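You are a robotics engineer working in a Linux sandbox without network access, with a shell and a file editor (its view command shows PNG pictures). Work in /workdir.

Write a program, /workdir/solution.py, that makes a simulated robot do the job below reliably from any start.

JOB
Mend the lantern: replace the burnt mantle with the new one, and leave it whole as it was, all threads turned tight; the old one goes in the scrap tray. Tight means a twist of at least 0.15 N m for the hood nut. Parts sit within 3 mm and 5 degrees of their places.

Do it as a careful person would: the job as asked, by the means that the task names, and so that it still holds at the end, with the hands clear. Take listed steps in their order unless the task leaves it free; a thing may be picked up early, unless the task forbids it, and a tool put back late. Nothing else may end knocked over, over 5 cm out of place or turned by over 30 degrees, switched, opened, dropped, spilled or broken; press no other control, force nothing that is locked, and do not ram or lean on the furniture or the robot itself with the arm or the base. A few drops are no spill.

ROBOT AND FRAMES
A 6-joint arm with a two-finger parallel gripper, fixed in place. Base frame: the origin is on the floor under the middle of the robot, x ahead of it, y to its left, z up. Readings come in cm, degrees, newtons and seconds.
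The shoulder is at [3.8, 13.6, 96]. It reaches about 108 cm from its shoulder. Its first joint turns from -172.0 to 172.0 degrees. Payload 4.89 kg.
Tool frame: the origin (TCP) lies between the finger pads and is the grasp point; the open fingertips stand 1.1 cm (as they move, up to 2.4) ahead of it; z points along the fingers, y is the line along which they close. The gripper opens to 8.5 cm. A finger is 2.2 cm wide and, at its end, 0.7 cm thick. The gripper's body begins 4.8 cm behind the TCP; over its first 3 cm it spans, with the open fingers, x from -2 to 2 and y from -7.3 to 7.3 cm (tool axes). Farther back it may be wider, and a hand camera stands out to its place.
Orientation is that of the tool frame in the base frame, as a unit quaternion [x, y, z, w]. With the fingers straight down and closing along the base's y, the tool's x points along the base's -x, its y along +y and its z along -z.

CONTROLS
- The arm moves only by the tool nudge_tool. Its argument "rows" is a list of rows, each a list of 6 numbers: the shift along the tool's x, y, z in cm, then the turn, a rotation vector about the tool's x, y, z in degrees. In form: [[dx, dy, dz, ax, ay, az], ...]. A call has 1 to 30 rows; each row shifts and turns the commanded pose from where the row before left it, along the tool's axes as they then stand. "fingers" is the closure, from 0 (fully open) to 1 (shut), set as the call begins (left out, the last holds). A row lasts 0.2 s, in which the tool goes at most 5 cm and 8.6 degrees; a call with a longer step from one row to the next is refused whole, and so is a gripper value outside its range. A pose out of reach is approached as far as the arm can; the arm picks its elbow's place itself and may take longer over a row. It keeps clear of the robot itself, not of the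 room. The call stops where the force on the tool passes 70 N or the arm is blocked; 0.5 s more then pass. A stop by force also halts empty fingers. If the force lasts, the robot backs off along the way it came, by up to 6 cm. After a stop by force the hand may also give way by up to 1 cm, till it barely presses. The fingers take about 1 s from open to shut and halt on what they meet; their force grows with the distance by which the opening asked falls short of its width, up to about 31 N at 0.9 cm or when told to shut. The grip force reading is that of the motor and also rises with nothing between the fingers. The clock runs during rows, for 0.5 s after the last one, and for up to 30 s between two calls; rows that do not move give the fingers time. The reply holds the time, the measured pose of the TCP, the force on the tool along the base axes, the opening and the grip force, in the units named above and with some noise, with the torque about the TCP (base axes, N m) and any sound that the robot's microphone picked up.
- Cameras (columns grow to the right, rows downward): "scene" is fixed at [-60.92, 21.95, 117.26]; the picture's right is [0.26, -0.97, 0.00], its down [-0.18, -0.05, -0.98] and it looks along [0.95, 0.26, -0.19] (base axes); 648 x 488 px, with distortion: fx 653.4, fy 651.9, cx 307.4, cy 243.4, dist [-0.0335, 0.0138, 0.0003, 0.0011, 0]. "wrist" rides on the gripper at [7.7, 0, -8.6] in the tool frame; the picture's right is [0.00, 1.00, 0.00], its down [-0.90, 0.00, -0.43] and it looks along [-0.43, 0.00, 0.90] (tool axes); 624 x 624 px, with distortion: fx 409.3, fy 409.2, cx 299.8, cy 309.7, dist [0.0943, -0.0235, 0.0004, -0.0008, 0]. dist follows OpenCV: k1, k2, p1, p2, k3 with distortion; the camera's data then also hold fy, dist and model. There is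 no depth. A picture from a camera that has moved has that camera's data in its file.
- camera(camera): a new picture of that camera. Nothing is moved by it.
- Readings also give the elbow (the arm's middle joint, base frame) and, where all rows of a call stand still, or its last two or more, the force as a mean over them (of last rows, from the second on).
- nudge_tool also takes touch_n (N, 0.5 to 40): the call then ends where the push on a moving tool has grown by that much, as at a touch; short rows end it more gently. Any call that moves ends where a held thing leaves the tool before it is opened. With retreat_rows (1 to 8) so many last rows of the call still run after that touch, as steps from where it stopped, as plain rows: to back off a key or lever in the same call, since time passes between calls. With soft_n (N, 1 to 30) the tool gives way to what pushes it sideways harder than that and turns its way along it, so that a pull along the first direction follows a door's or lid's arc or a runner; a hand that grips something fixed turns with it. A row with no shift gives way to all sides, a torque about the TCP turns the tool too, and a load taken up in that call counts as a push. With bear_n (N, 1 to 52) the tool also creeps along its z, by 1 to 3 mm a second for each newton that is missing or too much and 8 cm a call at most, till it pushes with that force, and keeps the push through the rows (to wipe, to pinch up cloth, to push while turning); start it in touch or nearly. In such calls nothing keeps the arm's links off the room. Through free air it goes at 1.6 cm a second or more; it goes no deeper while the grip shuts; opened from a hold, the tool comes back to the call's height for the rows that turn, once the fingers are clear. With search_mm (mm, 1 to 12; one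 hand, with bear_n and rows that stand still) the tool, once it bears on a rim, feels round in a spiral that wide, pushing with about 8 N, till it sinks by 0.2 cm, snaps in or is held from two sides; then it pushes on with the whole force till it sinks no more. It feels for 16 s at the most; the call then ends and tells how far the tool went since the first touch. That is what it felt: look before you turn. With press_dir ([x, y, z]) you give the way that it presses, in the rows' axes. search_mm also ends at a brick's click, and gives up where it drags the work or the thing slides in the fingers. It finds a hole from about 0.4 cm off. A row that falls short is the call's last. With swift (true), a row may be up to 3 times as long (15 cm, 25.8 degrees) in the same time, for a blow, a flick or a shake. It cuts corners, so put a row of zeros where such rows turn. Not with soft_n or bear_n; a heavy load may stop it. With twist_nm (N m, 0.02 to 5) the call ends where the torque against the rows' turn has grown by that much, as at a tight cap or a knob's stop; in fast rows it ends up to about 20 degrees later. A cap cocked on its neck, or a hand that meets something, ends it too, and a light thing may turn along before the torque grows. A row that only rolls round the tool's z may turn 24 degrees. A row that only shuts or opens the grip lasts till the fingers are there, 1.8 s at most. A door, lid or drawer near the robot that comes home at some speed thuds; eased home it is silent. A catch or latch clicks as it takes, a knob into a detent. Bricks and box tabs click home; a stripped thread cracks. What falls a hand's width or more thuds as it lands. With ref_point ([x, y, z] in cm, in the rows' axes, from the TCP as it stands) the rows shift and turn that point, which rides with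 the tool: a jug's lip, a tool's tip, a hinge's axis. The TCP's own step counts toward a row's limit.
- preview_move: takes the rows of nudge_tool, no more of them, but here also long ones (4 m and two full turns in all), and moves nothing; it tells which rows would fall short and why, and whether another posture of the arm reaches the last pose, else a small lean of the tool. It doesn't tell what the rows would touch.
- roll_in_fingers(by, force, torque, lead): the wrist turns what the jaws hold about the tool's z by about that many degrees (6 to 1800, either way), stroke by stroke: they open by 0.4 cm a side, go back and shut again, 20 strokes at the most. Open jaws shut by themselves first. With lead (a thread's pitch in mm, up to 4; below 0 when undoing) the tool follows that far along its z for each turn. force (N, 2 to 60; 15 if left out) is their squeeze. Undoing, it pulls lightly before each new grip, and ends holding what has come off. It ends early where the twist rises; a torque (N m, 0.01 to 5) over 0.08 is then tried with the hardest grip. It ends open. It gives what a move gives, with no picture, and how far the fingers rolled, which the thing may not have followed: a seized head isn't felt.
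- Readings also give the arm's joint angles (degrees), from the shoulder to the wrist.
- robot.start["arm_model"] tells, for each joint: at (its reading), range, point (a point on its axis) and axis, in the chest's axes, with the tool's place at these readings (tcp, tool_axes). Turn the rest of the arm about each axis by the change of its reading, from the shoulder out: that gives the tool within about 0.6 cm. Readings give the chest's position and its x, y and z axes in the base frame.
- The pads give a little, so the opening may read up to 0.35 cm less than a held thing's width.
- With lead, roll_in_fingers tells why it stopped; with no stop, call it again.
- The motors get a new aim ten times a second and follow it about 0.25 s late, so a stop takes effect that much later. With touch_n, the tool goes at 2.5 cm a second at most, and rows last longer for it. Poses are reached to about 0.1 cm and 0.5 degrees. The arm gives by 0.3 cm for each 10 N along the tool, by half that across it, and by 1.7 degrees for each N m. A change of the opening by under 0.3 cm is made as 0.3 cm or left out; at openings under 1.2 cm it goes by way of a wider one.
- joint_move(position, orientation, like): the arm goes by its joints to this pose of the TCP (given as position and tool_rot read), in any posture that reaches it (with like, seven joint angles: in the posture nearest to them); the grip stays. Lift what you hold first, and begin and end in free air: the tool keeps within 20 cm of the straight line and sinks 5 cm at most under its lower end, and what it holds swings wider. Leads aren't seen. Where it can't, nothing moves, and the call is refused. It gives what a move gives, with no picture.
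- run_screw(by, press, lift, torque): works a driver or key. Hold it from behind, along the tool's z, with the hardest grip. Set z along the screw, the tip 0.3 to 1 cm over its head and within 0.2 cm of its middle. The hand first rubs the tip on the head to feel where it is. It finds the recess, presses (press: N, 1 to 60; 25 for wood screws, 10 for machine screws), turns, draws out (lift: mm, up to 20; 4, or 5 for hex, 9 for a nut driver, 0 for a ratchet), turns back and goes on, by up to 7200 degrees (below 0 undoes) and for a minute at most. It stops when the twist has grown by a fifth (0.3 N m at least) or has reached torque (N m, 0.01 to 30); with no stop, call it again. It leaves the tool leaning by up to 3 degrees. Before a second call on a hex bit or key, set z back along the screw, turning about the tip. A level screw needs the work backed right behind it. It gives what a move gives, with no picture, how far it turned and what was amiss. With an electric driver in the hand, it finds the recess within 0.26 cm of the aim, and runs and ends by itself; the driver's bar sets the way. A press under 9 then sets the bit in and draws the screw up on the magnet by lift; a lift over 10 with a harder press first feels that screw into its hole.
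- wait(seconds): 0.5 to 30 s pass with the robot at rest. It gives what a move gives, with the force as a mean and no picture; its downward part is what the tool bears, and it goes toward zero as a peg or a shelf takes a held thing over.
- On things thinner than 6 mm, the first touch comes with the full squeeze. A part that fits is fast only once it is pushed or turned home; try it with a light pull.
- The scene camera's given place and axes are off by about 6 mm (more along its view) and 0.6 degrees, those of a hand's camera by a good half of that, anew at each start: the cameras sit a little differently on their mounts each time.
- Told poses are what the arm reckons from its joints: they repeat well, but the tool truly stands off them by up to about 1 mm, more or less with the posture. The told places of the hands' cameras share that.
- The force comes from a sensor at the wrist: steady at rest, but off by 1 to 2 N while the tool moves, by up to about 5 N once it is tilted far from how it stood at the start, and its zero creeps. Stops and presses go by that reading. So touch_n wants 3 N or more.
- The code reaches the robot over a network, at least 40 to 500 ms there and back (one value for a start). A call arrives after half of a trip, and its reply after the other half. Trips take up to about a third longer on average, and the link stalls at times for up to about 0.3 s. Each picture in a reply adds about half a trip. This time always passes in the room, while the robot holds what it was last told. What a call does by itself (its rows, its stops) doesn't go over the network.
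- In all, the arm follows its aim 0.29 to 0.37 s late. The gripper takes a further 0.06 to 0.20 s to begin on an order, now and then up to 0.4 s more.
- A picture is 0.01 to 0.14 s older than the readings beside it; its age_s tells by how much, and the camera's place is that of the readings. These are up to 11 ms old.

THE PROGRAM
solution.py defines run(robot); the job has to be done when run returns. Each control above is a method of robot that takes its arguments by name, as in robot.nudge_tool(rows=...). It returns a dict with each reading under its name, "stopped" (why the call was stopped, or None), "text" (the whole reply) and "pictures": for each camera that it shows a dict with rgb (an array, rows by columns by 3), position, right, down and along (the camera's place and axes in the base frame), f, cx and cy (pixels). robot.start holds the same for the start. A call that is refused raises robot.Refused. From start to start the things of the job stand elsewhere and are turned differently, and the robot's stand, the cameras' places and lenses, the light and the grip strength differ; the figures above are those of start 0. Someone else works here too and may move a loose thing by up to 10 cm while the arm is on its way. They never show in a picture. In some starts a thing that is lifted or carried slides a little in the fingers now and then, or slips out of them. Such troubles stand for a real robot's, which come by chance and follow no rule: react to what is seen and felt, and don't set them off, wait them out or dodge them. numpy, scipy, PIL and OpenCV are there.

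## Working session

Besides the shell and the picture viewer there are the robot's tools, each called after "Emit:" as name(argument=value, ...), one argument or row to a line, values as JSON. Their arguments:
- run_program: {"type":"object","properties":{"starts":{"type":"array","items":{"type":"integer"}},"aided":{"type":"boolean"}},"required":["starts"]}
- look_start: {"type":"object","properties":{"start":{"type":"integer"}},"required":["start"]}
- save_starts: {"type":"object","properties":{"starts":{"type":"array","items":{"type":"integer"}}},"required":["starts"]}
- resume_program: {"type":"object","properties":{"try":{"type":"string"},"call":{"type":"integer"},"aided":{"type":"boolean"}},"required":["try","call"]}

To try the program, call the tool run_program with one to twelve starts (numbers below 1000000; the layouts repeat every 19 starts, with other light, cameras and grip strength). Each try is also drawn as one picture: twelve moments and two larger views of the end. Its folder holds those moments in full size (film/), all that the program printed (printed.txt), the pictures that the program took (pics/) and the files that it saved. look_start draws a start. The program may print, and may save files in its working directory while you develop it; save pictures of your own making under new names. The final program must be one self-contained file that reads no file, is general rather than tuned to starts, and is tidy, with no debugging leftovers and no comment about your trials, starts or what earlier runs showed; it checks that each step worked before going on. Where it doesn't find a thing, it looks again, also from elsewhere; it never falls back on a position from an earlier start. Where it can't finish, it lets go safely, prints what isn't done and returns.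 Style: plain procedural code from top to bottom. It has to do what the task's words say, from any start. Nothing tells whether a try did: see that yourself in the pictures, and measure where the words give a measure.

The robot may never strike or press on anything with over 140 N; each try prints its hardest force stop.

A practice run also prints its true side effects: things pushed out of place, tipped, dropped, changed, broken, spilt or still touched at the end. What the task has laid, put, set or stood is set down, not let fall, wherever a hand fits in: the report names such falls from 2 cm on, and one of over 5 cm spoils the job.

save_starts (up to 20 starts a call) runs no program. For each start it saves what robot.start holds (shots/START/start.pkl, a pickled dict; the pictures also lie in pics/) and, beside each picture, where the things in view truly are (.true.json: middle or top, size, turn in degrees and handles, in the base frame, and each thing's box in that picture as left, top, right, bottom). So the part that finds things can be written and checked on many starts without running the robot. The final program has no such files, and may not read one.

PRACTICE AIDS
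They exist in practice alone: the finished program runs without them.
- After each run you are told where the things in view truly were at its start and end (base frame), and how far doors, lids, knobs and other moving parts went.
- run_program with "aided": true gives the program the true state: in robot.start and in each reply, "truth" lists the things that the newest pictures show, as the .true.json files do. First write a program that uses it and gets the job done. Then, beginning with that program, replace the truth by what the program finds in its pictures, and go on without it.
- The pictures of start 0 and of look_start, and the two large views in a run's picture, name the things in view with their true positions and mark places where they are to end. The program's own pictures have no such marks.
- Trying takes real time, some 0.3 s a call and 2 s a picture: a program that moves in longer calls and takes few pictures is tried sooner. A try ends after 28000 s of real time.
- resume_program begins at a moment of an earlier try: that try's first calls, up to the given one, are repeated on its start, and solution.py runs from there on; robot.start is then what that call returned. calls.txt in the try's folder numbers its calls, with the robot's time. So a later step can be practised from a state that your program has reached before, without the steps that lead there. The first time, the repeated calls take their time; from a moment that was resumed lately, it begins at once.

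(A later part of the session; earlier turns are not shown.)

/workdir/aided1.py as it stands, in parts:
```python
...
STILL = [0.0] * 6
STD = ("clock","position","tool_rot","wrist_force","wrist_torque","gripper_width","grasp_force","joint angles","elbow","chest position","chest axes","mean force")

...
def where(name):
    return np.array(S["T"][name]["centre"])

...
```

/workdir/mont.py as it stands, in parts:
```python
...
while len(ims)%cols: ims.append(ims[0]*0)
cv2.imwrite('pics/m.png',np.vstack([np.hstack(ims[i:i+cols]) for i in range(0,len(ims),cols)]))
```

Emit:
run_program(
  starts=[1,4,5,6,7,9,10,12,13,14],
  aided=true,
)

```text
start 1: the program ran to its end; ended at 495 s after 310 calls; force stops 0; side effects: none; picture: runs/013_start1/film.png
truly, at the start (base frame, cm): new mantle middle [16.2, 77.5, 75.8], turned -122.0 degrees; glass globe middle [28.0, 73.5, 84.1], turned 0.0 degrees; lantern hood middle [28.0, 73.5, 90.3], turned 0.0 degrees; hood nut middle [28.0, 73.5, 92.8], turned 0.0 degrees; burnt mantle middle [28.0, 73.5, 83.6], turned 0.0 degrees; scrap top [50.0, 68.5, 73.9], turned 0.0 degrees
truly, at the end (base frame, cm): new mantle middle [28.0, 73.5, 83.6], turned -129.0 degrees; glass globe middle [28.0, 73.6, 84.1], turned 0.0 degrees; lantern hood middle [28.0, 73.5, 90.3], turned 0.0 degrees; hood nut middle [28.0, 73.5, 92.8], turned 114.0 degrees; burnt mantle middle [50.1, 68.4, 76.2], turned 0.0 degrees; scrap top [50.0, 68.5, 73.9], turned 0.0 degrees; lantern base middle [28.0, 73.5, 83.3], turned 0.0 degrees; mending board middle [28.0, 73.5, 72.7], turned 0.0 degrees; scrap tray middle [50.0, 68.5, 75.0], turned 0.0 degrees; lantern leaflet middle [44.7, 102.6, 85.3], turned 1.0 degrees
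nut at [27.98, 73.5, 95.2] [-0.3, 0.2, 0.8]
  on 8 270.0 -3.8 -0.06 [-0.8, 1.4, 1.0] 2.2 True
tight [0.11, 0.12, 0.16, 0.14, 0.19, 0.24, 0.27, 0.3] 2.24

start 4: the program ran to its end; ended at 345 s after 214 calls; force stops 0; side effects: none; picture: runs/013_start4/film.png
truly, at the start (base frame, cm): new mantle middle [27.4, 72.8, 75.8], turned 44.0 degrees; glass globe middle [48.0, 73.5, 84.1], turned 0.0 degrees; heat cap middle [48.0, 73.5, 88.6], turned 0.0 degrees; lantern hood middle [48.0, 73.5, 90.3], turned 0.0 degrees; hood nut middle [48.0, 73.5, 92.8], turned 0.0 degrees; burnt mantle middle [48.0, 73.5, 83.6], turned 0.0 degrees; scrap top [70.0, 68.5, 73.9], turned 0.0 degrees
truly, at the end (base frame, cm): new mantle middle [48.0, 73.4, 83.6], turned 48.0 degrees; glass globe middle [48.0, 73.5, 84.1], turned 0.0 degrees; heat cap middle [48.0, 73.6, 88.6], turned 2.0 degrees; lantern hood middle [18.6, 63.3, 75.2], turned -3.0 degrees; hood nut middle [38.1, 63.5, 74.3], turned -88.0 degrees; burnt mantle middle [70.0, 68.6, 76.2], turned 0.0 degrees; scrap top [70.0, 68.5, 73.9], turned 0.0 degrees; lantern base middle [48.0, 73.5, 83.3], turned 0.0 degrees; mending board middle [48.0, 73.5, 72.7], turned 0.0 degrees
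   ** LOST hood_picked lantern hood
{'name': 'lantern hood', 'centre': [18.6, 63.3, 75.2], 'size': [10.0, 10.0, 3.4], 'yaw': -3.0, 'tilt': 0, 'foot_top_z': [73.5, 76.9]}
{'name': 'lantern hood', 'centre': [18.6, 63.3, 75.2], 'size': [10.0, 10.0, 3.4], 'yaw': -3.0, 'tilt': 0, 'foot_top_z': [73.5, 76.9]}
ENDED lost

start 5: the program ran to its end; ended at 250 s after 175 calls; force stops 0; side effects: none; picture: runs/013_start5/film.png
truly, at the start (base frame, cm): new mantle middle [25.4, 70.6, 75.8], turned -54.0 degrees; glass globe middle [43.0, 78.5, 84.1], turned 0.0 degrees; lantern hood middle [43.0, 78.5, 90.3], turned 0.0 degrees; hood nut middle [43.0, 78.5, 92.8], turned 0.0 degrees; burnt mantle middle [43.0, 78.5, 83.6], turned 0.0 degrees; scrap top [65.0, 73.5, 73.9], turned 0.0 degrees
truly, at the end (base frame, cm): new mantle middle [42.9, 78.5, 83.6], turned -48.0 degrees; glass globe middle [49.5, 67.8, 77.5], turned -1.0 degrees; heat cap middle [35.0, 67.5, 74.6], turned 3.0 degrees; lantern hood middle [11.0, 72.6, 75.2], turned -4.0 degrees; hood nut middle [20.8, 80.3, 74.3], turned -87.0 degrees; burnt mantle middle [64.9, 73.6, 76.2], turned 0.0 degrees; scrap top [65.0, 73.5, 73.9], turned 0.0 degrees; lantern base middle [43.0, 78.5, 83.3], turned 0.0 degrees; mending board middle [43.0, 78.5, 72.7], turned 0.0 degrees; scrap tray middle [65.0, 73.5, 75.0], turned 0.0 degrees
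   !! 240.6 [49.99, 67.5, 95.12] 5.31 ['stopped in row 4: the held thing left the tool; the commanded pose is now the measured one']
   globe_raised 240.6 was [0.03 0.11 4.46] off [-0.14  0.54 17.62] tilt 0 w 5.31 
   ** LOST globe_raised glass globe
{'name': 'glass globe', 'centre': [49.5, 67.8, 77.5], 'size': [5.8, 5.8, 8.0], 'yaw': -1.0, 'tilt': 0, 'foot_top_z': [73.5, 81.5]}
{'name': 'glass globe', 'centre': [49.5, 67.8, 77.5], 'size': [5.8, 5.8, 8.0], 'yaw': -1.0, 'tilt': 0, 'foot_top_z': [73.5, 81.5]}
ENDED lost

start 6: the program ran to its end; ended at 494 s after 284 calls; force stops 0; side effects: none; picture: runs/013_start6/film.png
truly, at the start (base frame, cm): new mantle middle [35.1, 52.2, 75.8], turned 96.0 degrees; glass globe middle [43.0, 63.5, 84.1], turned 0.0 degrees; lantern hood middle [43.0, 63.5, 90.3], turned 0.0 degrees; hood nut middle [43.0, 63.5, 92.8], turned 0.0 degrees; burnt mantle middle [43.0, 63.5, 83.6], turned 0.0 degrees; scrap top [65.0, 58.5, 73.9], turned 0.0 degrees
truly, at the end (base frame, cm): new mantle middle [43.0, 63.4, 83.6], turned 89.0 degrees; glass globe middle [43.0, 63.4, 84.1], turned -1.0 degrees; lantern hood middle [43.0, 63.4, 90.3], turned -2.0 degrees; hood nut middle [43.0, 63.4, 92.8], turned -116.0 degrees; burnt mantle middle [65.0, 58.5, 76.2], turned 0.0 degrees; scrap top [65.0, 58.5, 73.9], turned 0.0 degrees; lantern base middle [43.0, 63.4, 83.3], turned -2.0 degrees; mending board middle [43.0, 63.5, 72.7], turned 0.0 degrees; scrap tray middle [65.0, 58.5, 75.0], turned 0.0 degrees; lantern leaflet middle [61.5, 96.2, 85.3], turned -13.0 degrees
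nut at [43.02, 63.47, 95.18] [1.6, -0.3, 0.3]
  on 7 315.0 -62.3 -0.1 [0.1, 0.5, 0.5] 2.21 True
tight [0.13, 0.12, 0.16, 0.18, 0.18, 0.23, 0.26, 0.29, 0.35] 2.23

start 7: the program ran to its end; ended at 424 s after 291 calls; force stops 0; side effects: none; picture: runs/013_start7/film.png
truly, at the start (base frame, cm): new mantle middle [22.6, 68.6, 75.8], turned 68.0 degrees; glass globe middle [48.0, 68.5, 84.1], turned 0.0 degrees; lantern hood middle [48.0, 68.5, 90.3], turned 0.0 degrees; hood nut middle [48.0, 68.5, 92.8], turned 0.0 degrees; burnt mantle middle [48.0, 68.5, 83.6], turned 0.0 degrees; scrap top [70.0, 63.5, 73.9], turned 0.0 degrees
truly, at the end (base frame, cm): new mantle middle [48.0, 68.4, 83.6], turned 63.0 degrees; glass globe middle [48.0, 68.5, 84.1], turned -3.0 degrees; lantern hood middle [48.1, 68.4, 90.3], turned -5.0 degrees; hood nut middle [48.0, 68.5, 92.8], turned -114.0 degrees; burnt mantle middle [69.9, 63.7, 76.2], turned -1.0 degrees; scrap top [70.0, 63.5, 73.9], turned 0.0 degrees; lantern base middle [48.0, 68.5, 83.3], turned 0.0 degrees; mending board middle [48.0, 68.5, 72.7], turned 0.0 degrees; scrap tray middle [70.0, 63.5, 75.0], turned 0.0 degrees; lantern leaflet middle [70.3, 102.4, 85.3], turned -5.0 degrees
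   hood_over 303.6 was [-0.07 -0.01  2.71] off [-0.05  0.03  3.23] tilt 0 w 3.97 
   seated lantern hood 0.43
nut at [48.0, 68.49, 95.22] [0.1, 0.8, -0.1]
  on 7 315.0 -56.0 -0.1 [0.0, -0.6, 0.8] 2.2 True
tight [0.18, 0.2, 0.21, 0.24, 0.28, 0.33] 2.23

start 9: the program ran to its end; ended at 474 s after 258 calls; force stops 0; side effects: none; picture: runs/013_start9/film.png
truly, at the start (base frame, cm): new mantle middle [9.5, 67.7, 75.8], turned 92.0 degrees; glass globe middle [38.0, 73.5, 84.1], turned 0.0 degrees; heat cap middle [38.0, 73.5, 88.6], turned 0.0 degrees; lantern hood middle [38.0, 73.5, 90.3], turned 0.0 degrees; hood nut middle [38.0, 73.5, 92.8], turned 0.0 degrees; burnt mantle middle [38.0, 73.5, 83.6], turned 0.0 degrees; scrap top [60.0, 68.5, 73.9], turned 0.0 degrees
truly, at the end (base frame, cm): new mantle middle [38.0, 73.5, 83.6], turned 92.0 degrees; glass globe middle [38.0, 73.5, 84.1], turned -4.0 degrees; heat cap middle [38.0, 73.5, 88.6], turned 3.0 degrees; lantern hood middle [38.0, 73.6, 90.3], turned 0.0 degrees; hood nut middle [23.9, 71.6, 74.3], turned 138.0 degrees; burnt mantle middle [59.9, 68.5, 76.2], turned -5.0 degrees; lantern base middle [38.0, 73.5, 83.3], turned 0.0 degrees; mending board middle [38.0, 73.5, 72.7], turned 0.0 degrees; scrap tray middle [60.0, 68.5, 75.0], turned 0.0 degrees
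   !! 460.2 [23.94, 71.52, 94.28] 0.0 ['stopped in row 6: the held thing left the tool; the commanded pose is now the measured one']
   nut_raised 460.2 was [0.   0.03 1.79] off [ 0.    0.11 19.98] tilt 0 w 0.0 
   ** LOST nut_raised hood nut
{'name': 'hood nut', 'centre': [23.9, 71.6, 74.3], 'size': [2.4, 2.4, 1.6], 'yaw': 138.0, 'tilt': 0, 'foot_top_z': [73.5, 75.1]}
{'name': 'hood nut', 'centre': [23.9, 71.6, 74.3], 'size': [2.4, 2.4, 1.6], 'yaw': 138.0, 'tilt': 0, 'foot_top_z': [73.5, 75.1]}
ENDED lost

start 10: the program ran to its end; ended at 458 s after 310 calls; force stops 0; side effects: none; picture: runs/013_start10/film.png
truly, at the start (base frame, cm): new mantle middle [19.2, 83.1, 75.8], turned -40.0 degrees; glass globe middle [33.0, 78.5, 84.1], turned 0.0 degrees; heat cap middle [33.0, 78.5, 88.6], turned 0.0 degrees; lantern hood middle [33.0, 78.5, 90.3], turned 0.0 degrees; hood nut middle [33.0, 78.5, 92.8], turned 0.0 degrees; burnt mantle middle [33.0, 78.5, 83.6], turned 0.0 degrees
truly, at the end (base frame, cm): new mantle middle [32.9, 78.5, 83.6], turned -41.0 degrees; glass globe middle [32.9, 78.5, 84.1], turned 0.0 degrees; heat cap middle [32.9, 78.5, 88.6], turned 2.0 degrees; lantern hood middle [32.9, 78.5, 90.3], turned -2.0 degrees; hood nut middle [33.0, 78.4, 92.8], turned 110.0 degrees; burnt mantle middle [55.1, 73.3, 76.2], turned -1.0 degrees; scrap top [55.0, 73.5, 73.9], turned 0.0 degrees; lantern base middle [33.0, 78.4, 83.3], turned 0.0 degrees; mending board middle [33.0, 78.5, 72.7], turned 0.0 degrees; scrap tray middle [55.0, 73.5, 75.0], turned 0.0 degrees
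nut at [32.92, 78.46, 95.24] [-0.1, -0.3, 0.3]
  on 8 270.0 -5.2 -0.1 [-0.9, -0.7, 0.6] 2.21 True
tight [0.15, 0.14, 0.15, 0.18, 0.21, 0.23, 0.25, 0.29, 0.31] 2.24

start 12: the program ran to its end; ended at 473 s after 305 calls; force stops 0; side effects: none; picture: runs/013_start12/film.png
truly, at the start (base frame, cm): new mantle middle [8.2, 58.4, 75.8], turned -115.0 degrees; glass globe middle [33.0, 68.5, 84.1], turned 0.0 degrees; lantern hood middle [33.0, 68.5, 90.3], turned 0.0 degrees; hood nut middle [33.0, 68.5, 92.8], turned 0.0 degrees; burnt mantle middle [33.0, 68.5, 83.6], turned 0.0 degrees; scrap top [55.0, 63.5, 73.9], turned 0.0 degrees; lantern base middle [33.0, 68.5, 83.3], turned 0.0 degrees
truly, at the end (base frame, cm): new mantle middle [33.0, 68.6, 83.6], turned -117.0 degrees; glass globe middle [33.0, 68.6, 84.1], turned -4.0 degrees; lantern hood middle [32.9, 68.6, 90.3], turned -1.0 degrees; hood nut middle [33.0, 68.5, 92.8], turned 111.0 degrees; burnt mantle middle [55.0, 63.5, 76.2], turned 0.0 degrees; scrap top [55.0, 63.5, 73.9], turned 0.0 degrees; lantern base middle [33.0, 68.5, 83.3], turned 0.0 degrees; mending board middle [33.0, 68.5, 72.7], turned 0.0 degrees; scrap tray middle [55.0, 63.5, 75.0], turned 0.0 degrees; lantern leaflet middle [51.8, 99.0, 85.3], turned 5.0 degrees
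nut at [33.0, 68.57, 95.16] [0.4, 0.3, 1.1]
  on 7 270.0 36.5 -0.07 [-0.1, 0.1, 1.1] 2.21 True
tight [0.11, 0.13, 0.14, 0.18, 0.19, 0.22, 0.25, 0.28, 0.33] 2.23

start 13: the program ran to its end; ended at 478 s after 308 calls; force stops 0; side effects: none; picture: runs/013_start13/film.png
truly, at the start (base frame, cm): new mantle middle [12.0, 74.8, 75.8], turned 130.0 degrees; glass globe middle [28.0, 68.5, 84.1], turned 0.0 degrees; heat cap middle [28.0, 68.5, 88.6], turned 0.0 degrees; lantern hood middle [28.0, 68.5, 90.3], turned 0.0 degrees; hood nut middle [28.0, 68.5, 92.8], turned 0.0 degrees; burnt mantle middle [28.0, 68.5, 83.6], turned 0.0 degrees; scrap top [50.0, 63.5, 73.9], turned 0.0 degrees
truly, at the end (base frame, cm): new mantle middle [28.0, 68.6, 83.6], turned 137.0 degrees; glass globe middle [28.0, 68.5, 84.1], turned 0.0 degrees; heat cap middle [28.0, 68.5, 88.6], turned 2.0 degrees; lantern hood middle [28.0, 68.6, 90.3], turned -1.0 degrees; hood nut middle [28.0, 68.5, 92.8], turned 111.0 degrees; burnt mantle middle [50.1, 63.5, 76.2], turned 0.0 degrees; scrap top [50.0, 63.5, 73.9], turned 0.0 degrees; lantern base middle [28.0, 68.5, 83.3], turned 0.0 degrees; mending board middle [28.0, 68.5, 72.7], turned 0.0 degrees; scrap tray middle [50.0, 63.5, 75.0], turned 0.0 degrees; lantern leaflet middle [44.4, 104.7, 85.3], turned 2.0 degrees
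nut at [28.01, 68.51, 95.27] [0.3, 0.4, 1.0]
  on 8 270.0 -0.6 -0.1 [-0.3, 0.2, 0.3] 2.2 True
tight [0.16, 0.18, 0.19, 0.22, 0.26, 0.29, 0.32] 2.24

start 14: the program ran to its end; ended at 273 s after 155 calls; force stops 0; side effects: none; picture: runs/013_start14/film.png
truly, at the start (base frame, cm): new mantle middle [11.2, 59.5, 75.8], turned -78.0 degrees; glass globe middle [33.0, 58.5, 84.1], turned 0.0 degrees; heat cap middle [33.0, 58.5, 88.6], turned 0.0 degrees; lantern hood middle [33.0, 58.5, 90.3], turned 0.0 degrees; hood nut middle [33.0, 58.5, 92.8], turned 0.0 degrees; burnt mantle middle [33.0, 58.5, 83.6], turned 0.0 degrees; scrap top [55.0, 53.5, 73.9], turned 0.0 degrees
truly, at the end (base frame, cm): new mantle middle [13.6, 51.4, 75.8], turned -84.0 degrees; glass globe middle [43.9, 69.5, 77.5], turned 0.0 degrees; heat cap middle [21.1, 69.5, 74.6], turned 3.0 degrees; lantern hood middle [2.9, 47.5, 75.2], turned -1.0 degrees; hood nut middle [23.1, 48.5, 74.3], turned -88.0 degrees; burnt mantle middle [55.0, 53.5, 76.2], turned 0.0 degrees; scrap top [55.0, 53.5, 73.9], turned 0.0 degrees; lantern base middle [33.0, 58.5, 83.3], turned 0.0 degrees; mending board middle [33.0, 58.5, 72.7], turned 0.0 degrees
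   ** LOST mantle_picked new mantle
{'name': 'new mantle', 'centre': [13.6, 51.4, 75.8], 'size': [3.0, 2.9, 4.7], 'yaw': -84.0, 'tilt': 0, 'foot_top_z': [73.5, 78.2]}
{'name': 'new mantle', 'centre': [13.6, 51.4, 75.8], 'size': [3.0, 2.9, 4.7], 'yaw': -84.0, 'tilt': 0, 'foot_top_z': [73.5, 78.2]}
ENDED lost
```

```bash
cd /workdir && cat > dv.py <<'E'
import pickle, glob, cv2, numpy as np
def load(f):
    p = pickle.load(open(f, 'rb'))
    if p['rgb'].ndim < 3: p['rgb'] = cv2.imdecode(p['rgb'], 1)
    t = p['reply'].get('truth') or []
    p['T'] = {x['name']: x for x in t}
    return p
def proj(p, X):
    d = np.asarray(X, float) - p['position']
    x, y, z = d @ p['right'], d @ p['down'], d @ p['along']
    x, y = x / z, y / z
    k1, k2, p1, p2, k3 = p['dist']; r2 = x * x + y * y
    g = 1 + k1 * r2 + k2 * r2 * r2
    return np.stack([p['cx'] + p['f'] * (x * g + 2 * p1 * x * y + p2 * (r2 + 2 * x * x)), p['cy'] + p['fy'] * (y * g + p1 * (r2 + 2 * y * y) + 2 * p2 * x * y)], -1)
def tile(ims, cols, out='pics/m.png'):
    h = max(i.shape[0] for i in ims); w = max(i.shape[1] for i in ims)
    ims = [cv2.copyMakeBorder(i, 0, h - i.shape[0], 0, w - i.shape[1], 0) for i in ims]
    while len(ims) % cols: ims.append(ims[0] * 0)
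    cv2.imwrite(out, np.vstack([np.hstack(ims[i:i + cols]) for i in range(0, len(ims), cols)])[:, :, ::-1])
E
python3 - <<'E'
from dv import *
ims=[]
for f,c,z0,z1,hw in (('runs/002_start2/side.pkl',(38,73.5),72,96,7.5),('runs/005_start2/cap_side.pkl',(38,73.5),72,96,5),('runs/006_start2/burnt_side.pkl',(38,73.5),72,96,7.5)):
    p=load(f); s=45
    u=np.arange(-hw,hw,1/s); z=np.arange(z1,z0,-1/s)
    U,Z=np.meshgrid(u,z)
    X=np.stack([c[0]+U,c[1]+0*U,Z],-1)
    m=proj(p,X).astype(np.float32)
    im=cv2.remap(p['rgb'],m[...,0],m[...,1],cv2.INTER_CUBIC)
    for k in range(z0,z1):
        r=int((z1-(k+0.5))*s); cv2.line(im,(0,r),(25,r),(255,255,0),1); cv2.putText(im,str(k-73),(26,r+4),0,0.45,(255,255,0),1)
    for k in range(-7,8):
        q=int((k+hw)*s); cv2.line(im,(q,0),(q,25),(255,255,0),1)
    ims.append(im); print(p['position'])
cv2.imwrite('pics/m.png',np.hstack(ims)[:,:,::-1])
E
```

```text
[37.97 48.95 95.73]
[38.01 54.65 95.8 ]
[37.9  53.87 88.42]
```

View /workdir/pics/m.png

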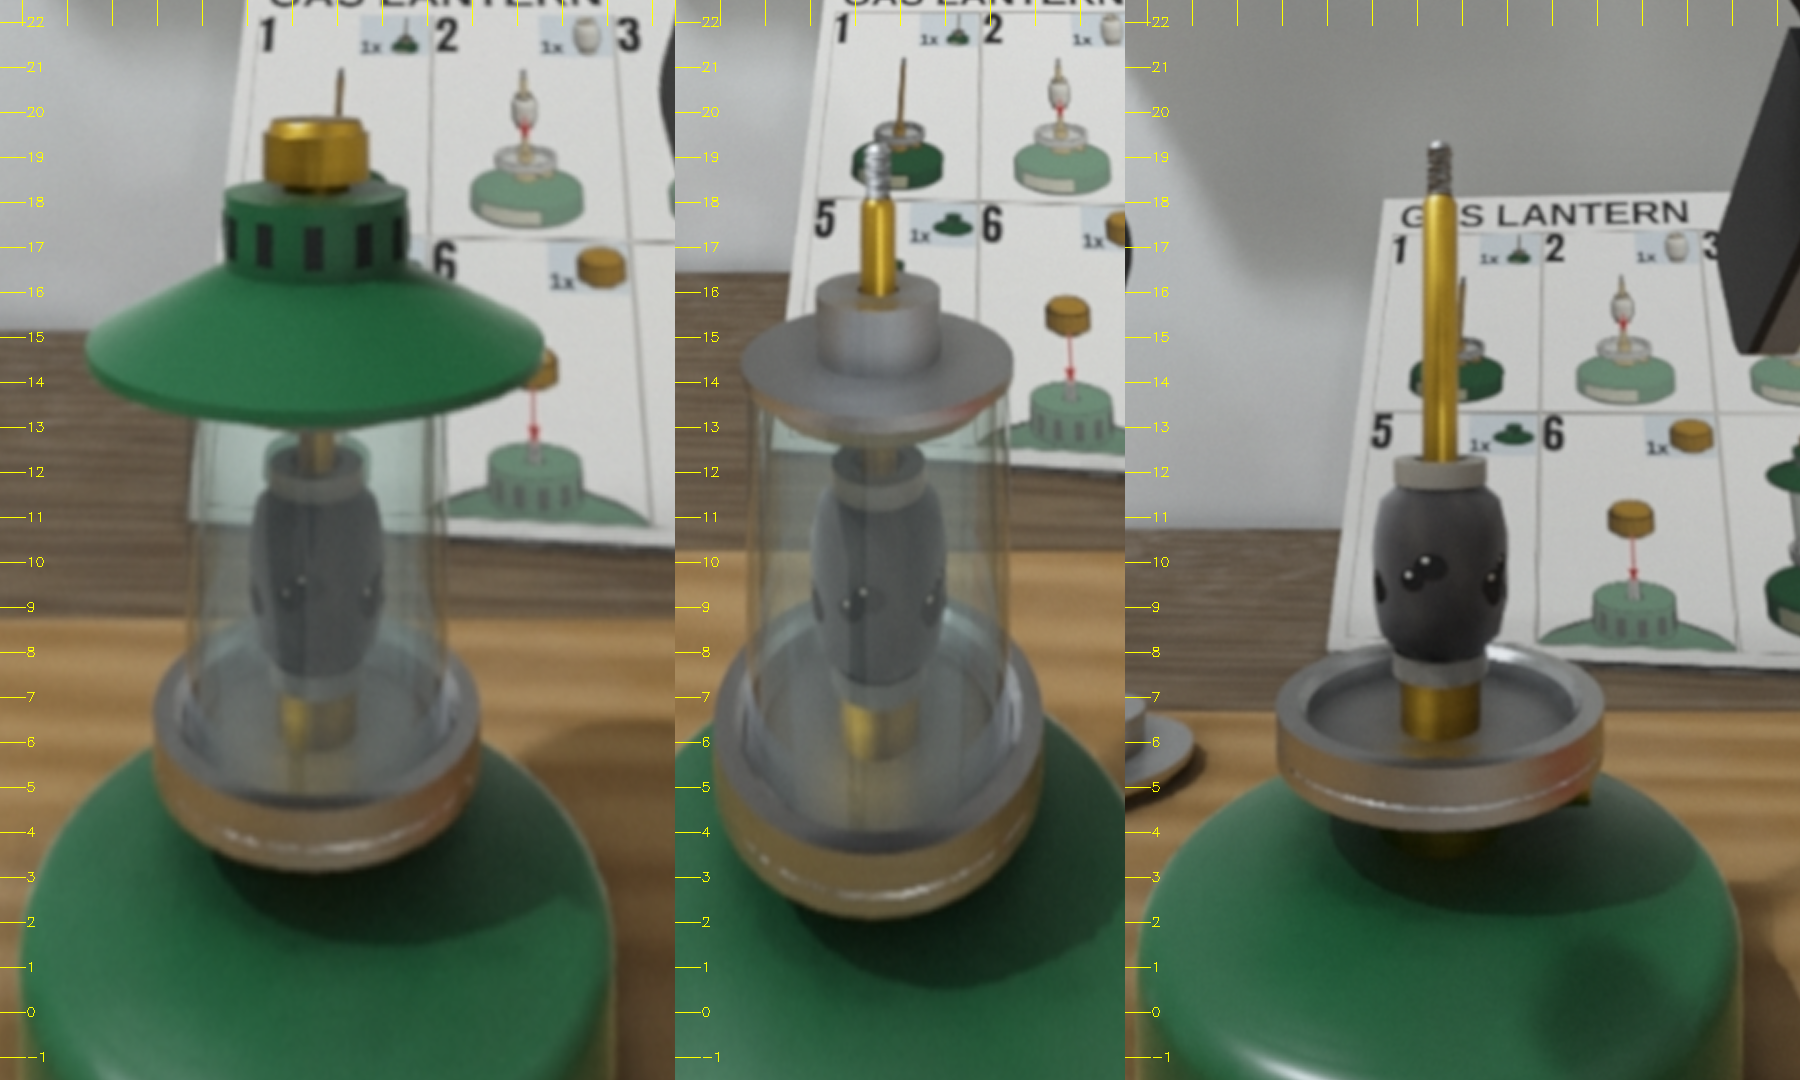

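```bash
cd /workdir && python3 - <<'E'
from dv import *
ims=[]
runs=['012_start0','013_start1','013_start4','013_start6','013_start7','013_start9','013_start10','013_start12','013_start13']
for tag in ('globe_before','nut_parked','cap_before'):
    row=[];row2=[]
    for r in runs:
        p=load(glob.glob(f'runs/{r}/*_{tag}.pkl')[0])
        im=p['rgb'][190:400,205:415]
        f=cv2.GaussianBlur(im.astype(np.float32),(0,0),1.0)+8
        b=np.log(f[...,2]/f[...,1]); a=np.log(f[...,0]/f[...,1])
        v=np.dstack([(a-np.median(a))*400+128,(a*0+128),(b-np.median(b))*300+128]) 
        v[...,1]=v[...,2]
        row.append(im); row2.append(np.clip(v,0,255).astype(np.uint8))
        if tag[0]=='n': print(r,np.median(im.reshape(-1,3),0),np.median(a).round(2),np.median(b).round(2))
    ims+=row+(row2 if tag[0]!='c' else [])
tile(ims,9)
E
```

```text
012_start0 [171. 139.  95.] 0.19 -0.36
013_start1 [166. 130.  84.] 0.22 -0.41
013_start4 [192. 143.  89.] 0.27 -0.45
013_start6 [165. 132.  86.] 0.21 -0.4
013_start7 [181. 141.  92.] 0.22 -0.4
013_start9 [167. 127.  81.] 0.25 -0.42
013_start10 [176. 140.  90.] 0.21 -0.42
013_start12 [172. 135.  86.] 0.22 -0.43
013_start13 [148. 119.  77.] 0.2 -0.4
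```

View /workdir/pics/m.png

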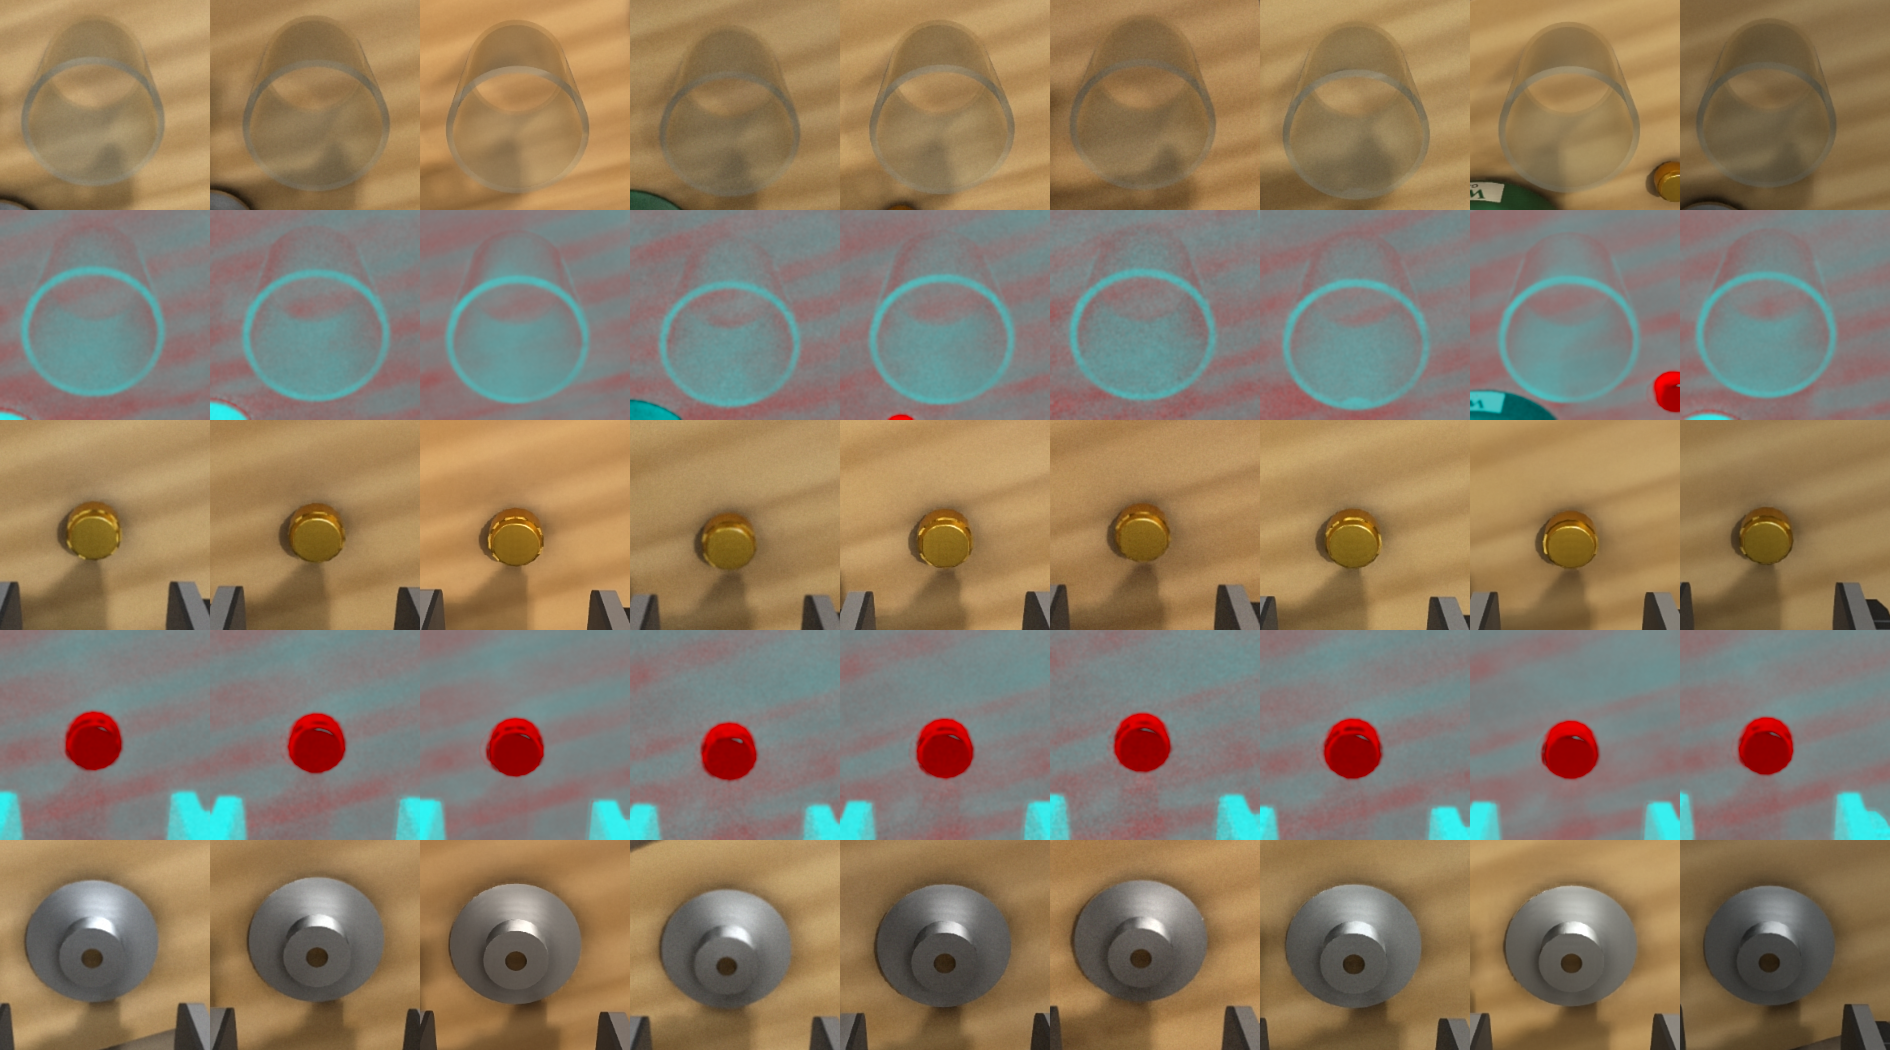

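```bash
cd /workdir && cat > vis.py <<'E'
import cv2
import numpy as np
from scipy.optimize import least_squares
from scipy.spatial.transform import Rotation as Rot

UP = np.array([0.0, 0.0, 1.0])
DOWN_AXES = np.diag([-1.0, 1.0, -1.0])

# Profiles (radius, height, 1 for a sharp edge) of the turned parts, in cm from the foot.
SHAPES = {
    "base": [(0, 0, 0), (6.3, 0, 0), (6.4, 0.3, 0), (6.4, 2.6, 0), (6.2, 3.3, 0), (5.7, 3.9, 0), (4.6, 4.4, 0),
             (1.2, 4.8, 0), (1.2, 6.0, 0), (3.6, 6.0, 0), (3.6, 7.3, 1), (3.2, 7.3, 1), (2.95, 6.6, 0), (0.9, 6.6, 0),
             (0.9, 7.8, 0), (0.36, 7.8, 0), (0.36, 18.3, 0), (0.28, 18.4, 0), (0.28, 19.35, 0), (0.18, 19.5, 0),
             (0, 19.5, 0)],
    "mantle": [(0, 0, 0), (1.0, 0, 1), (1.0, 0.5, 0), (1.33, 1.0, 0), (1.47, 1.8, 0), (1.47, 2.9, 0), (1.33, 3.7, 0),
               (1.0, 4.2, 0), (1.0, 4.7, 1), (0.55, 4.7, 1), (0, 4.69, 0)],
    "globe": [(0, 0, 0), (2.8, 0, 1), (2.8, 8.0, 1), (0, 8.0, 0)],
    "cap": [(0, 0, 0), (2.5, 0, 1), (2.5, 0.6, 0), (3.0, 0.6, 1), (3.0, 0.9, 1), (1.4, 0.9, 0), (1.4, 2.3, 1),
            (0.45, 2.3, 1), (0, 2.29, 0)],
    "hood": [(0, 0, 0), (5.0, 0, 1), (5.0, 0.25, 0), (2.05, 1.8, 0), (2.05, 3.4, 1), (0.45, 3.4, 1), (0, 3.39, 0)],
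    "nut": [(0, 0, 0), (0.8, 0, 0), (0.8, 0.3, 0), (1.17, 0.3, 0), (1.17, 1.35, 0), (0.98, 1.6, 0), (0, 1.6, 0)],
}
SHAPES["burnt"] = SHAPES["mantle"]
SOLIDS = {}
CELL = 0.04


def unit(v):
    v = np.asarray(v, float)
    return v / np.linalg.norm(v)


def axes_about(axis):
    x = unit(np.cross([0.0, 1.0, 0.0] if abs(axis[1]) < 0.9 else [1.0, 0.0, 0.0], axis))
    return np.column_stack([x, np.cross(axis, x), axis])


def tip_ahead(width):
    """How far the fingertips stand ahead of the TCP at this opening."""
    return 1.1 + 5.3 * (np.sqrt(1 - (0.656 - (8.5 - width) / 11.43) ** 2) - 0.755)


def project(pic, points):
    d = (points - pic["eye"]) @ pic["axes"]
    depth = np.maximum(d[..., 2], 0.1)
    x, y = np.clip(d[..., 0] / depth, -1.3, 1.3), np.clip(d[..., 1] / depth, -1.3, 1.3)
    k1, k2, p1, p2, k3 = pic["dist"]
    r2 = x * x + y * y
    g = 1 + r2 * (k1 + r2 * (k2 + r2 * k3))
    return np.stack([pic["cx"] + pic["f"] * (x * g + 2 * p1 * x * y + p2 * (r2 + 2 * x * x)),
                     pic["cy"] + pic["fy"] * (y * g + p1 * (r2 + 2 * y * y) + 2 * p2 * x * y)], -1)


def rays(pic, pixels):
    k = np.array([[pic["f"], 0, pic["cx"]], [0, pic["fy"], pic["cy"]], [0, 0, 1]])
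    xy = cv2.undistortPoints(np.asarray(pixels, float).reshape(-1, 1, 2), k, np.asarray(pic["dist"], float))[:, 0]
    d = np.column_stack([xy, np.ones(len(xy))]) @ pic["axes"].T
    return d / np.linalg.norm(d, axis=1, keepdims=True)


def sample(image, pixels):
    flat = pixels.reshape(-1, 2).astype(np.float32)
    n = len(flat)
    flat = np.pad(flat, ((0, -n % 512), (0, 0))).reshape(-1, 512, 2)
    out = cv2.remap(image, flat, None, cv2.INTER_LINEAR, borderMode=cv2.BORDER_CONSTANT)
    return out.reshape((-1,) + image.shape[2:])[:n].reshape(pixels.shape[:-1] + image.shape[2:])


def in_frame(pic, pixels, margin=4):
    h, w = pic["rgb"].shape[:2]
    return ((pixels >= margin) & (pixels < [w - margin, h - margin])).all(-1)


def mounted(pic, fix):
    """The picture with its camera shifted and turned by the correction of its mount."""
    return dict(pic, eye=pic["told_eye"] + pic["told_axes"] @ fix[:3],
                axes=pic["told_axes"] @ Rot.from_rotvec(fix[3:], degrees=True).as_matrix())


def prepare(raw, hand=None):
    """Adds colour ratios and maps of edges and of the glass's bluish ridges to a picture."""
    axes = np.column_stack([raw["right"], raw["down"], raw["along"]])
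    u, _, v = np.linalg.svd(axes)
    pic = dict(rgb=raw["rgb"], f=raw["f"], fy=raw.get("fy", raw["f"]), cx=raw["cx"], cy=raw["cy"], hand=hand,
               dist=raw.get("dist", np.zeros(5)), told_eye=np.array(raw["position"], float), told_axes=u @ v)
    rgb = raw["rgb"].astype(np.float32)
    soft = cv2.GaussianBlur(rgb, (0, 0), 0.9)
    logs = np.log(soft + 8)
    pic["colour"] = np.dstack([logs[..., 0] - logs[..., 1], logs[..., 2] - logs[..., 1], soft.mean(2)])
    level = cv2.GaussianBlur(rgb, (0, 0), 4) + 15
    mix = np.array([[0.15, 0.15, 0.15], [1, -1, 0], [0, -1, 1]], np.float32).T
    gx = (cv2.Sobel(soft, cv2.CV_32F, 1, 0, scale=0.125) / level) @ mix
    gy = (cv2.Sobel(soft, cv2.CV_32F, 0, 1, scale=0.125) / level) @ mix
    pic["edge"] = np.dstack([(gx * gx).sum(2), 2 * (gx * gy).sum(2), (gy * gy).sum(2)]) / 0.03 ** 2
    blue = cv2.GaussianBlur(pic["colour"][..., 1] - 0.5 * pic["colour"][..., 0], (0, 0), 1.6)
    pic["ridge"] = np.dstack([cv2.Sobel(blue, cv2.CV_32F, 2, 0, scale=0.25), cv2.Sobel(blue, cv2.CV_32F, 1, 1, scale=0.5),
                              cv2.Sobel(blue, cv2.CV_32F, 0, 2, scale=0.25)]) / -0.01
    return mounted(pic, np.zeros(6))


def strength(pic, name, pixels, normals):
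    """Strength of the part's kind of line across the normals; about 1 for a clear one."""
    t = sample(pic["ridge" if name == "globe" else "edge"], pixels)
    nx, ny = normals[..., 0], normals[..., 1]
    s = np.maximum(t[..., 0] * nx * nx + t[..., 1] * nx * ny + t[..., 2] * ny * ny, 0)
    return s if name == "globe" else np.sqrt(s)


def inside(thing, points):
    name = thing["name"]
    if name not in SOLIDS:
        corners = np.round(np.array(SHAPES[name])[:, :2] / CELL).astype(np.int32) + [0, 3]
        solid = np.zeros((corners[:, 1].max() + 4, corners[:, 0].max() + 4), np.uint8)
        SOLIDS[name] = cv2.erode(cv2.fillPoly(solid, [corners], 1), np.ones((3, 3), np.uint8)) > 0
    solid = SOLIDS[name]
    d = points - thing["foot"]
    z = d @ thing["axis"]
    r = np.sqrt(np.maximum((d * d).sum(-1) - z * z, 0))
    return solid[np.clip(z / CELL + 3.5, 0, solid.shape[0] - 1).astype(int),
                 np.clip(r / CELL + 0.5, 0, solid.shape[1] - 1).astype(int)]


def behind_hand(pic, points):
    """Which points the gripper hides from the wrist camera."""
    if pic["hand"] is None:
        return np.zeros(len(points), bool)
    p, R, width = pic["hand"]
    eye, d = (pic["eye"] - p) @ R, (points - pic["eye"]) @ R
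    d = np.where(np.abs(d) < 1e-6, 1e-6, d)
    tip, h = tip_ahead(width), width / 2
    boxes = [((-2.1, -9, -20), (2.1, 9, -4.6))]
    for x, y0, y1, z in ((1.25, h - 0.08, h + 0.95, tip + 0.15), (1.0, h + 0.5, h + 1.5, tip - 1.0),
                         (1.5, h - 0.2, h + 2.0, tip - 3.4), (1.5, h, h + 4.2, tip - 4.2), (2.15, min(h - 0.3, 1.3), 9, tip - 5.3)):
        boxes += [((-x, y0, -20), (x, y1, z)), ((-x, -y1, -20), (x, -y0, z))]
    hidden = np.zeros(len(points), bool)
    for low, high in boxes:
        a, b = (np.array(low) - eye) / d, (np.array(high) - eye) / d
        enter, leave = np.minimum(a, b).max(1), np.maximum(a, b).min(1)
        hidden |= (enter < leave) & (enter < 1) & (leave > 0)
    return hidden


def in_sight(pic, points, things):
    seen = in_frame(pic, project(pic, points)) & ~behind_hand(pic, points)
    to_eye = pic["eye"] - points
    span = np.linalg.norm(to_eye, axis=1, keepdims=True)
    steps = np.r_[np.arange(0.12, 4, 0.14), np.arange(4, 24, 0.25)]
    way = points[seen, None] + (to_eye / span)[seen, None] * steps[:, None]
    free = np.ones(len(way), bool)
    for thing in things:
        if thing["name"] != "globe":
            free &= ~inside(thing, way).any(1)
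    seen[seen] = free
    return seen


def outline(pic, thing, others=(), gap=5.0):
    """Visible outline points of a part in its own frame, their picture normals, and the share that is in sight."""
    shape = np.array(SHAPES[thing["name"]], float)
    B = axes_about(thing["axis"])
    eye = (pic["eye"] - thing["foot"]) @ B
    rho, bearing = max(np.hypot(eye[0], eye[1]), 1e-6), np.arctan2(eye[1], eye[0])
    nr, nz = np.diff(shape[:, 1]), -np.diff(shape[:, 0])
    points, tangents = [], []
    for i in range(1, len(shape) - 1):
        r, z, sharp = shape[i]
        pitch = gap * np.hypot(rho, eye[2] - z) / pic["f"]
        a = np.linspace(0, 2 * np.pi, int(max(2 * np.pi * r / pitch, 12)), endpoint=False)
        below, above = (nr[j] * (rho * np.cos(a - bearing) - r) + nz[j] * (eye[2] - z) > 0 for j in (i - 1, i))
        if thing["name"] != "globe":
            a = a[(below != above) | (below & (sharp > 0))]
        points.append(np.column_stack([r * np.cos(a), r * np.sin(a), z + 0 * a]))
        tangents.append(np.column_stack([-np.sin(a), np.cos(a), 0 * a]))
        limb = (r - nz[i] * (eye[2] - z) / nr[i]) / rho if abs(nr[i]) > 0.05 else 2
        if abs(limb) < 1:
            for a in (bearing + np.arccos(limb), bearing - np.arccos(limb)):
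                ends = np.array([[q[0] * np.cos(a), q[0] * np.sin(a), q[1]] for q in shape[i:i + 2]])
                n = int(np.linalg.norm(np.diff(project(pic, thing["foot"] + ends @ B.T), axis=0)) / gap + 0.5)
                points.append(ends[0] + np.outer((np.arange(n) + 0.5) / max(n, 1), ends[1] - ends[0]))
                tangents.append(np.tile(unit(ends[1] - ends[0]), (n, 1)))
    points, tangents = np.vstack(points), np.vstack(tangents)
    world = thing["foot"] + points @ B.T
    seen = in_sight(pic, world, [thing, *others])
    along = project(pic, world[seen] + 0.02 * tangents[seen] @ B.T) - project(pic, world[seen])
    normals = along[:, ::-1] * [1, -1] / (np.linalg.norm(along, axis=1, keepdims=True) + 1e-9)
    return points[seen] @ B.T, normals, seen.mean()


def match(pic, thing, others, reach):
    """Finds for each outline point the nearest strong line within reach (pixels)."""
    arms, normals, _ = outline(pic, thing, others)
    pixels = project(pic, thing["foot"] + arms)
    if not len(arms):
        return arms, normals, pixels, np.zeros(0), np.zeros(0)
    s = np.arange(-reach - 0.5, reach + 0.6, 0.5)
    line = pixels[:, None] + normals[:, None] * s[:, None]
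    side = 1.5 * normals[:, None, ::-1] * [1, -1]
    g = sum(strength(pic, thing["name"], line + k * side, normals[:, None]) for k in (-1, 0, 1)) / 3
    peak = (g[:, 1:-1] >= g[:, :-2]) & (g[:, 1:-1] > g[:, 2:])
    k = np.argmax(peak * np.sqrt(g[:, 1:-1]) * np.exp(-(s[1:-1] / reach) ** 2), 1)
    i = np.arange(len(k))
    a, b, c = g[i, k], g[i, k + 1], g[i, k + 2]
    shift = s[k + 1] + 0.25 * np.clip((c - a) / np.maximum(2 * b - a - c, 1e-6), -1, 1)
    weight = peak[i, k] * np.clip(b / 0.8, 0, 1)
    return arms, normals, pixels + normals * shift[:, None], weight, shift


def fit(scene, start, sigma, reaches=(6, 4, 2.5, 2)):
    """Fits the numbers that scene() turns into (picture, thing, things in the way) to the pictures' lines.

    Returns the numbers and the share of the outline that lies on a line."""
    start, sigma = np.asarray(start, float), np.asarray(sigma, float)
    x = start.copy()
    for reach in reaches:
        views = scene(x)
        found = [match(*view, reach) for view in views]

        def misses(v):
            out = []
            for (pic, thing, _), (_, was, _), (arms, normals, goal, weight, _) in zip(scene(v), views, found):
                turn = np.cross(was["axis"], thing["axis"])
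                moved = thing["foot"] + arms + np.cross(turn, arms)
                e = ((project(pic, moved) - goal) * normals).sum(1) / (0.3 * reach)
                out.append(weight * np.sign(e) * np.sqrt(np.log1p(e * e)))
            return np.concatenate(out + [(v - start) / sigma])

        x = least_squares(misses, x, x_scale=sigma, max_nfev=6).x
    found = [match(*view, 3) for view in scene(x)]
    good = np.concatenate([(weight > 0.4) & (np.abs(shift) < 1.5) for _, _, _, weight, shift in found])
    return x, (good.sum() / max(len(good), 20))


def shift_to_lines(pic, thing, others, radius):
    """The level shift, within radius cm, that lays most of the outline on lines."""
    arms, normals, _ = outline(pic, thing, others, gap=7.0)
    if not len(arms):
        return np.zeros(3)
    step = max(1.6 * np.linalg.norm(pic["eye"] - thing["foot"] - arms.mean(0)) / pic["f"], radius / 16)
    g = np.arange(-radius, radius + step / 2, step)
    shifts = np.stack(np.meshgrid(g, g, [0.0]), -1).reshape(-1, 3)
    pixels = project(pic, thing["foot"] + shifts[:, None] + arms)
    return shifts[np.argmax(np.tanh(strength(pic, thing["name"], pixels, normals) / 1.5).sum(1))]


def part(name, foot, axis=UP):
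    return {"name": name, "foot": np.array(foot, float), "axis": np.array(axis, float)}


SEAT = {"base": 0.0, "burnt": 7.8, "mantle": 7.8, "globe": 6.6, "cap": 14.0, "hood": 15.1, "nut": 18.5}


def stack(foot, names):
    return [part(name, foot + SEAT[name] * UP) for name in names]
E
cat >> dv.py <<'E'
import vis
from scipy.spatial.transform import Rotation as Rot
NAMES={'base':'lantern base','burnt':'burnt mantle','mantle':'new mantle','globe':'glass globe','cap':'heat cap','hood':'lantern hood','nut':'hood nut'}
HT={'base':19.5,'burnt':4.7,'mantle':4.7,'globe':8.0,'cap':2.3,'hood':3.4,'nut':1.6}
def getpic(f, fix=None):
    p=load(f); r=p['reply']
    hand=(np.array(r['position']),Rot.from_quat(r['tool_rot']).as_matrix(),r['gripper_width']) if 'tool_rot' in r and p['rgb'].shape[0]==624 else None
    q=vis.prepare(p,hand); q['T']=p['T']
    return q if fix is None else vis.mounted(q,fix)
def draw(pic, views, sc=2, crop=None):
    im=cv2.resize(pic['rgb'],None,fx=sc,fy=sc,interpolation=cv2.INTER_CUBIC)
    for th,oth in views:
        arms,n,goal,w,sh=vis.match(pic,th,oth,3)
        for u,ww,s in zip(vis.project(pic,th['foot']+arms),w,sh):
            cv2.circle(im,tuple(np.round((u+0.5)*sc-0.5).astype(int)),1,(255,255,0) if ww>0.4 and abs(s)<1.5 else (255,0,255),-1)
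    return im if crop is None else im[int(crop[1]*sc):int(crop[3]*sc),int(crop[0]*sc):int(crop[2]*sc)]
def calib(run):
    pics=[getpic(f) for f in sorted(glob.glob(f'{run}/*_cal.pkl'))]
    L=np.array(pics[0]['T']['hood nut']['centre']); L[2]=73.5
    def scene(v):
        st=vis.stack(L+[v[0],v[1],0],['base','hood','nut'])
        return [(vis.mounted(p,v[2:]),t,[o for o in st if o is not t]) for p in pics for t in st]
    x,s=vis.fit(scene,np.zeros(8),[1,1,.35,.35,.35,.4,.4,.4],(14,10,6,4,2.5,2))
    return x,s,scene
E
cat > t1.py <<'E'
from dv import *
import time
fx={}
for run in sorted(glob.glob('runs/01[23]_*')):
    t=time.time(); x,s,scene=calib(run); print(run,x.round(2),round(s,2),round(time.time()-t,1)); fx[run]=x[2:]
pickle.dump(fx,open('fix.pkl','wb'))
run='runs/013_start13'; x,s,scene=calib(run); v=scene(x)
ims=[draw(v[0][0],[q[1:] for q in v[:3]],2,(150,80,470,420))]
for tag,n in (('mantle_target','base'),('mantle_before','mantle'),('globe_before','globe'),('cap_before','cap'),('nut_before','nut')):
    p=getpic(glob.glob(f'{run}/*_{tag}.pkl')[0],x[2:]); c=np.array(p['T'][NAMES[n]]['centre']); c[2]=73.5
    y,s=vis.fit(lambda v:[(p,vis.part(n,c+[v[0],v[1],0]),[])],[0,0],[1,1]); print(n,y,s)
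    ims.append(draw(p,[(vis.part(n,c+[*y,0]),[])],2 if n=='base' else 3,(150,80,470,420) if n=='base' else (205,180,415,405)))
tile(ims,3)
E
python3 t1.py
```

```text
runs/012_start0 [ 0.04  0.01  0.07  0.34  0.22  0.38 -0.12  0.03] 0.91 1.1
runs/012_start11 [-0.02 -0.03  0.1   0.17 -0.34  0.34  0.01 -0.09] 0.88 1.0
runs/012_start3 [ 0.   -0.09  0.08  0.04 -0.14 -0.05  0.19  0.24] 0.91 1.0
runs/012_start8 [ 0.09 -0.03  0.22 -0.02 -0.11 -0.2   0.24  0.  ] 0.91 1.0
runs/013_start1 [ 0.03  0.03 -0.39  0.25  0.55  0.29 -0.28 -0.08] 0.93 1.0
runs/013_start10 [-0.02  0.05  0.1  -0.1   0.62  0.17  0.    0.05] 0.93 1.0
runs/013_start12 [ 0.    0.01 -0.15  0.09 -0.07  0.52 -0.22 -0.18] 0.92 1.0
runs/013_start13 [ 0.02  0.03  0.47  0.27 -0.18  0.27 -0.26  0.28] 0.92 1.0
runs/013_start14 [ 0.07 -0.   -0.1  -0.04 -0.4   0.82  0.16  0.05] 0.93 1.0
runs/013_start4 [-0.06 -0.03 -0.05  0.04  0.14  0.16  0.1  -0.04] 0.93 1.0
runs/013_start5 [ 0.15 -0.02  0.12  0.56 -1.15  0.44 -0.22 -0.22] 0.92 1.0
runs/013_start6 [ 0.02 -0.06 -0.14 -0.08 -0.18  0.4  -0.14 -0.16] 0.89 0.9
runs/013_start7 [ 0.08 -0.   -0.42  0.09  0.39  0.4  -0.02  0.18] 0.93 1.0
runs/013_start9 [0.1  0.03 0.07 0.21 0.26 0.07 0.14 0.04] 0.91 0.9
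base [-0.00881839  0.02828963] 0.9342105263157895
mantle [ 0.01028677 -0.01098935] 0.5903614457831325
globe [0.08383646 0.03420803] 0.42168674698795183
cap [-0.03049145  0.08210728] 0.9473684210526315
nut [0.05389058 0.01623872] 0.868421052631579
```

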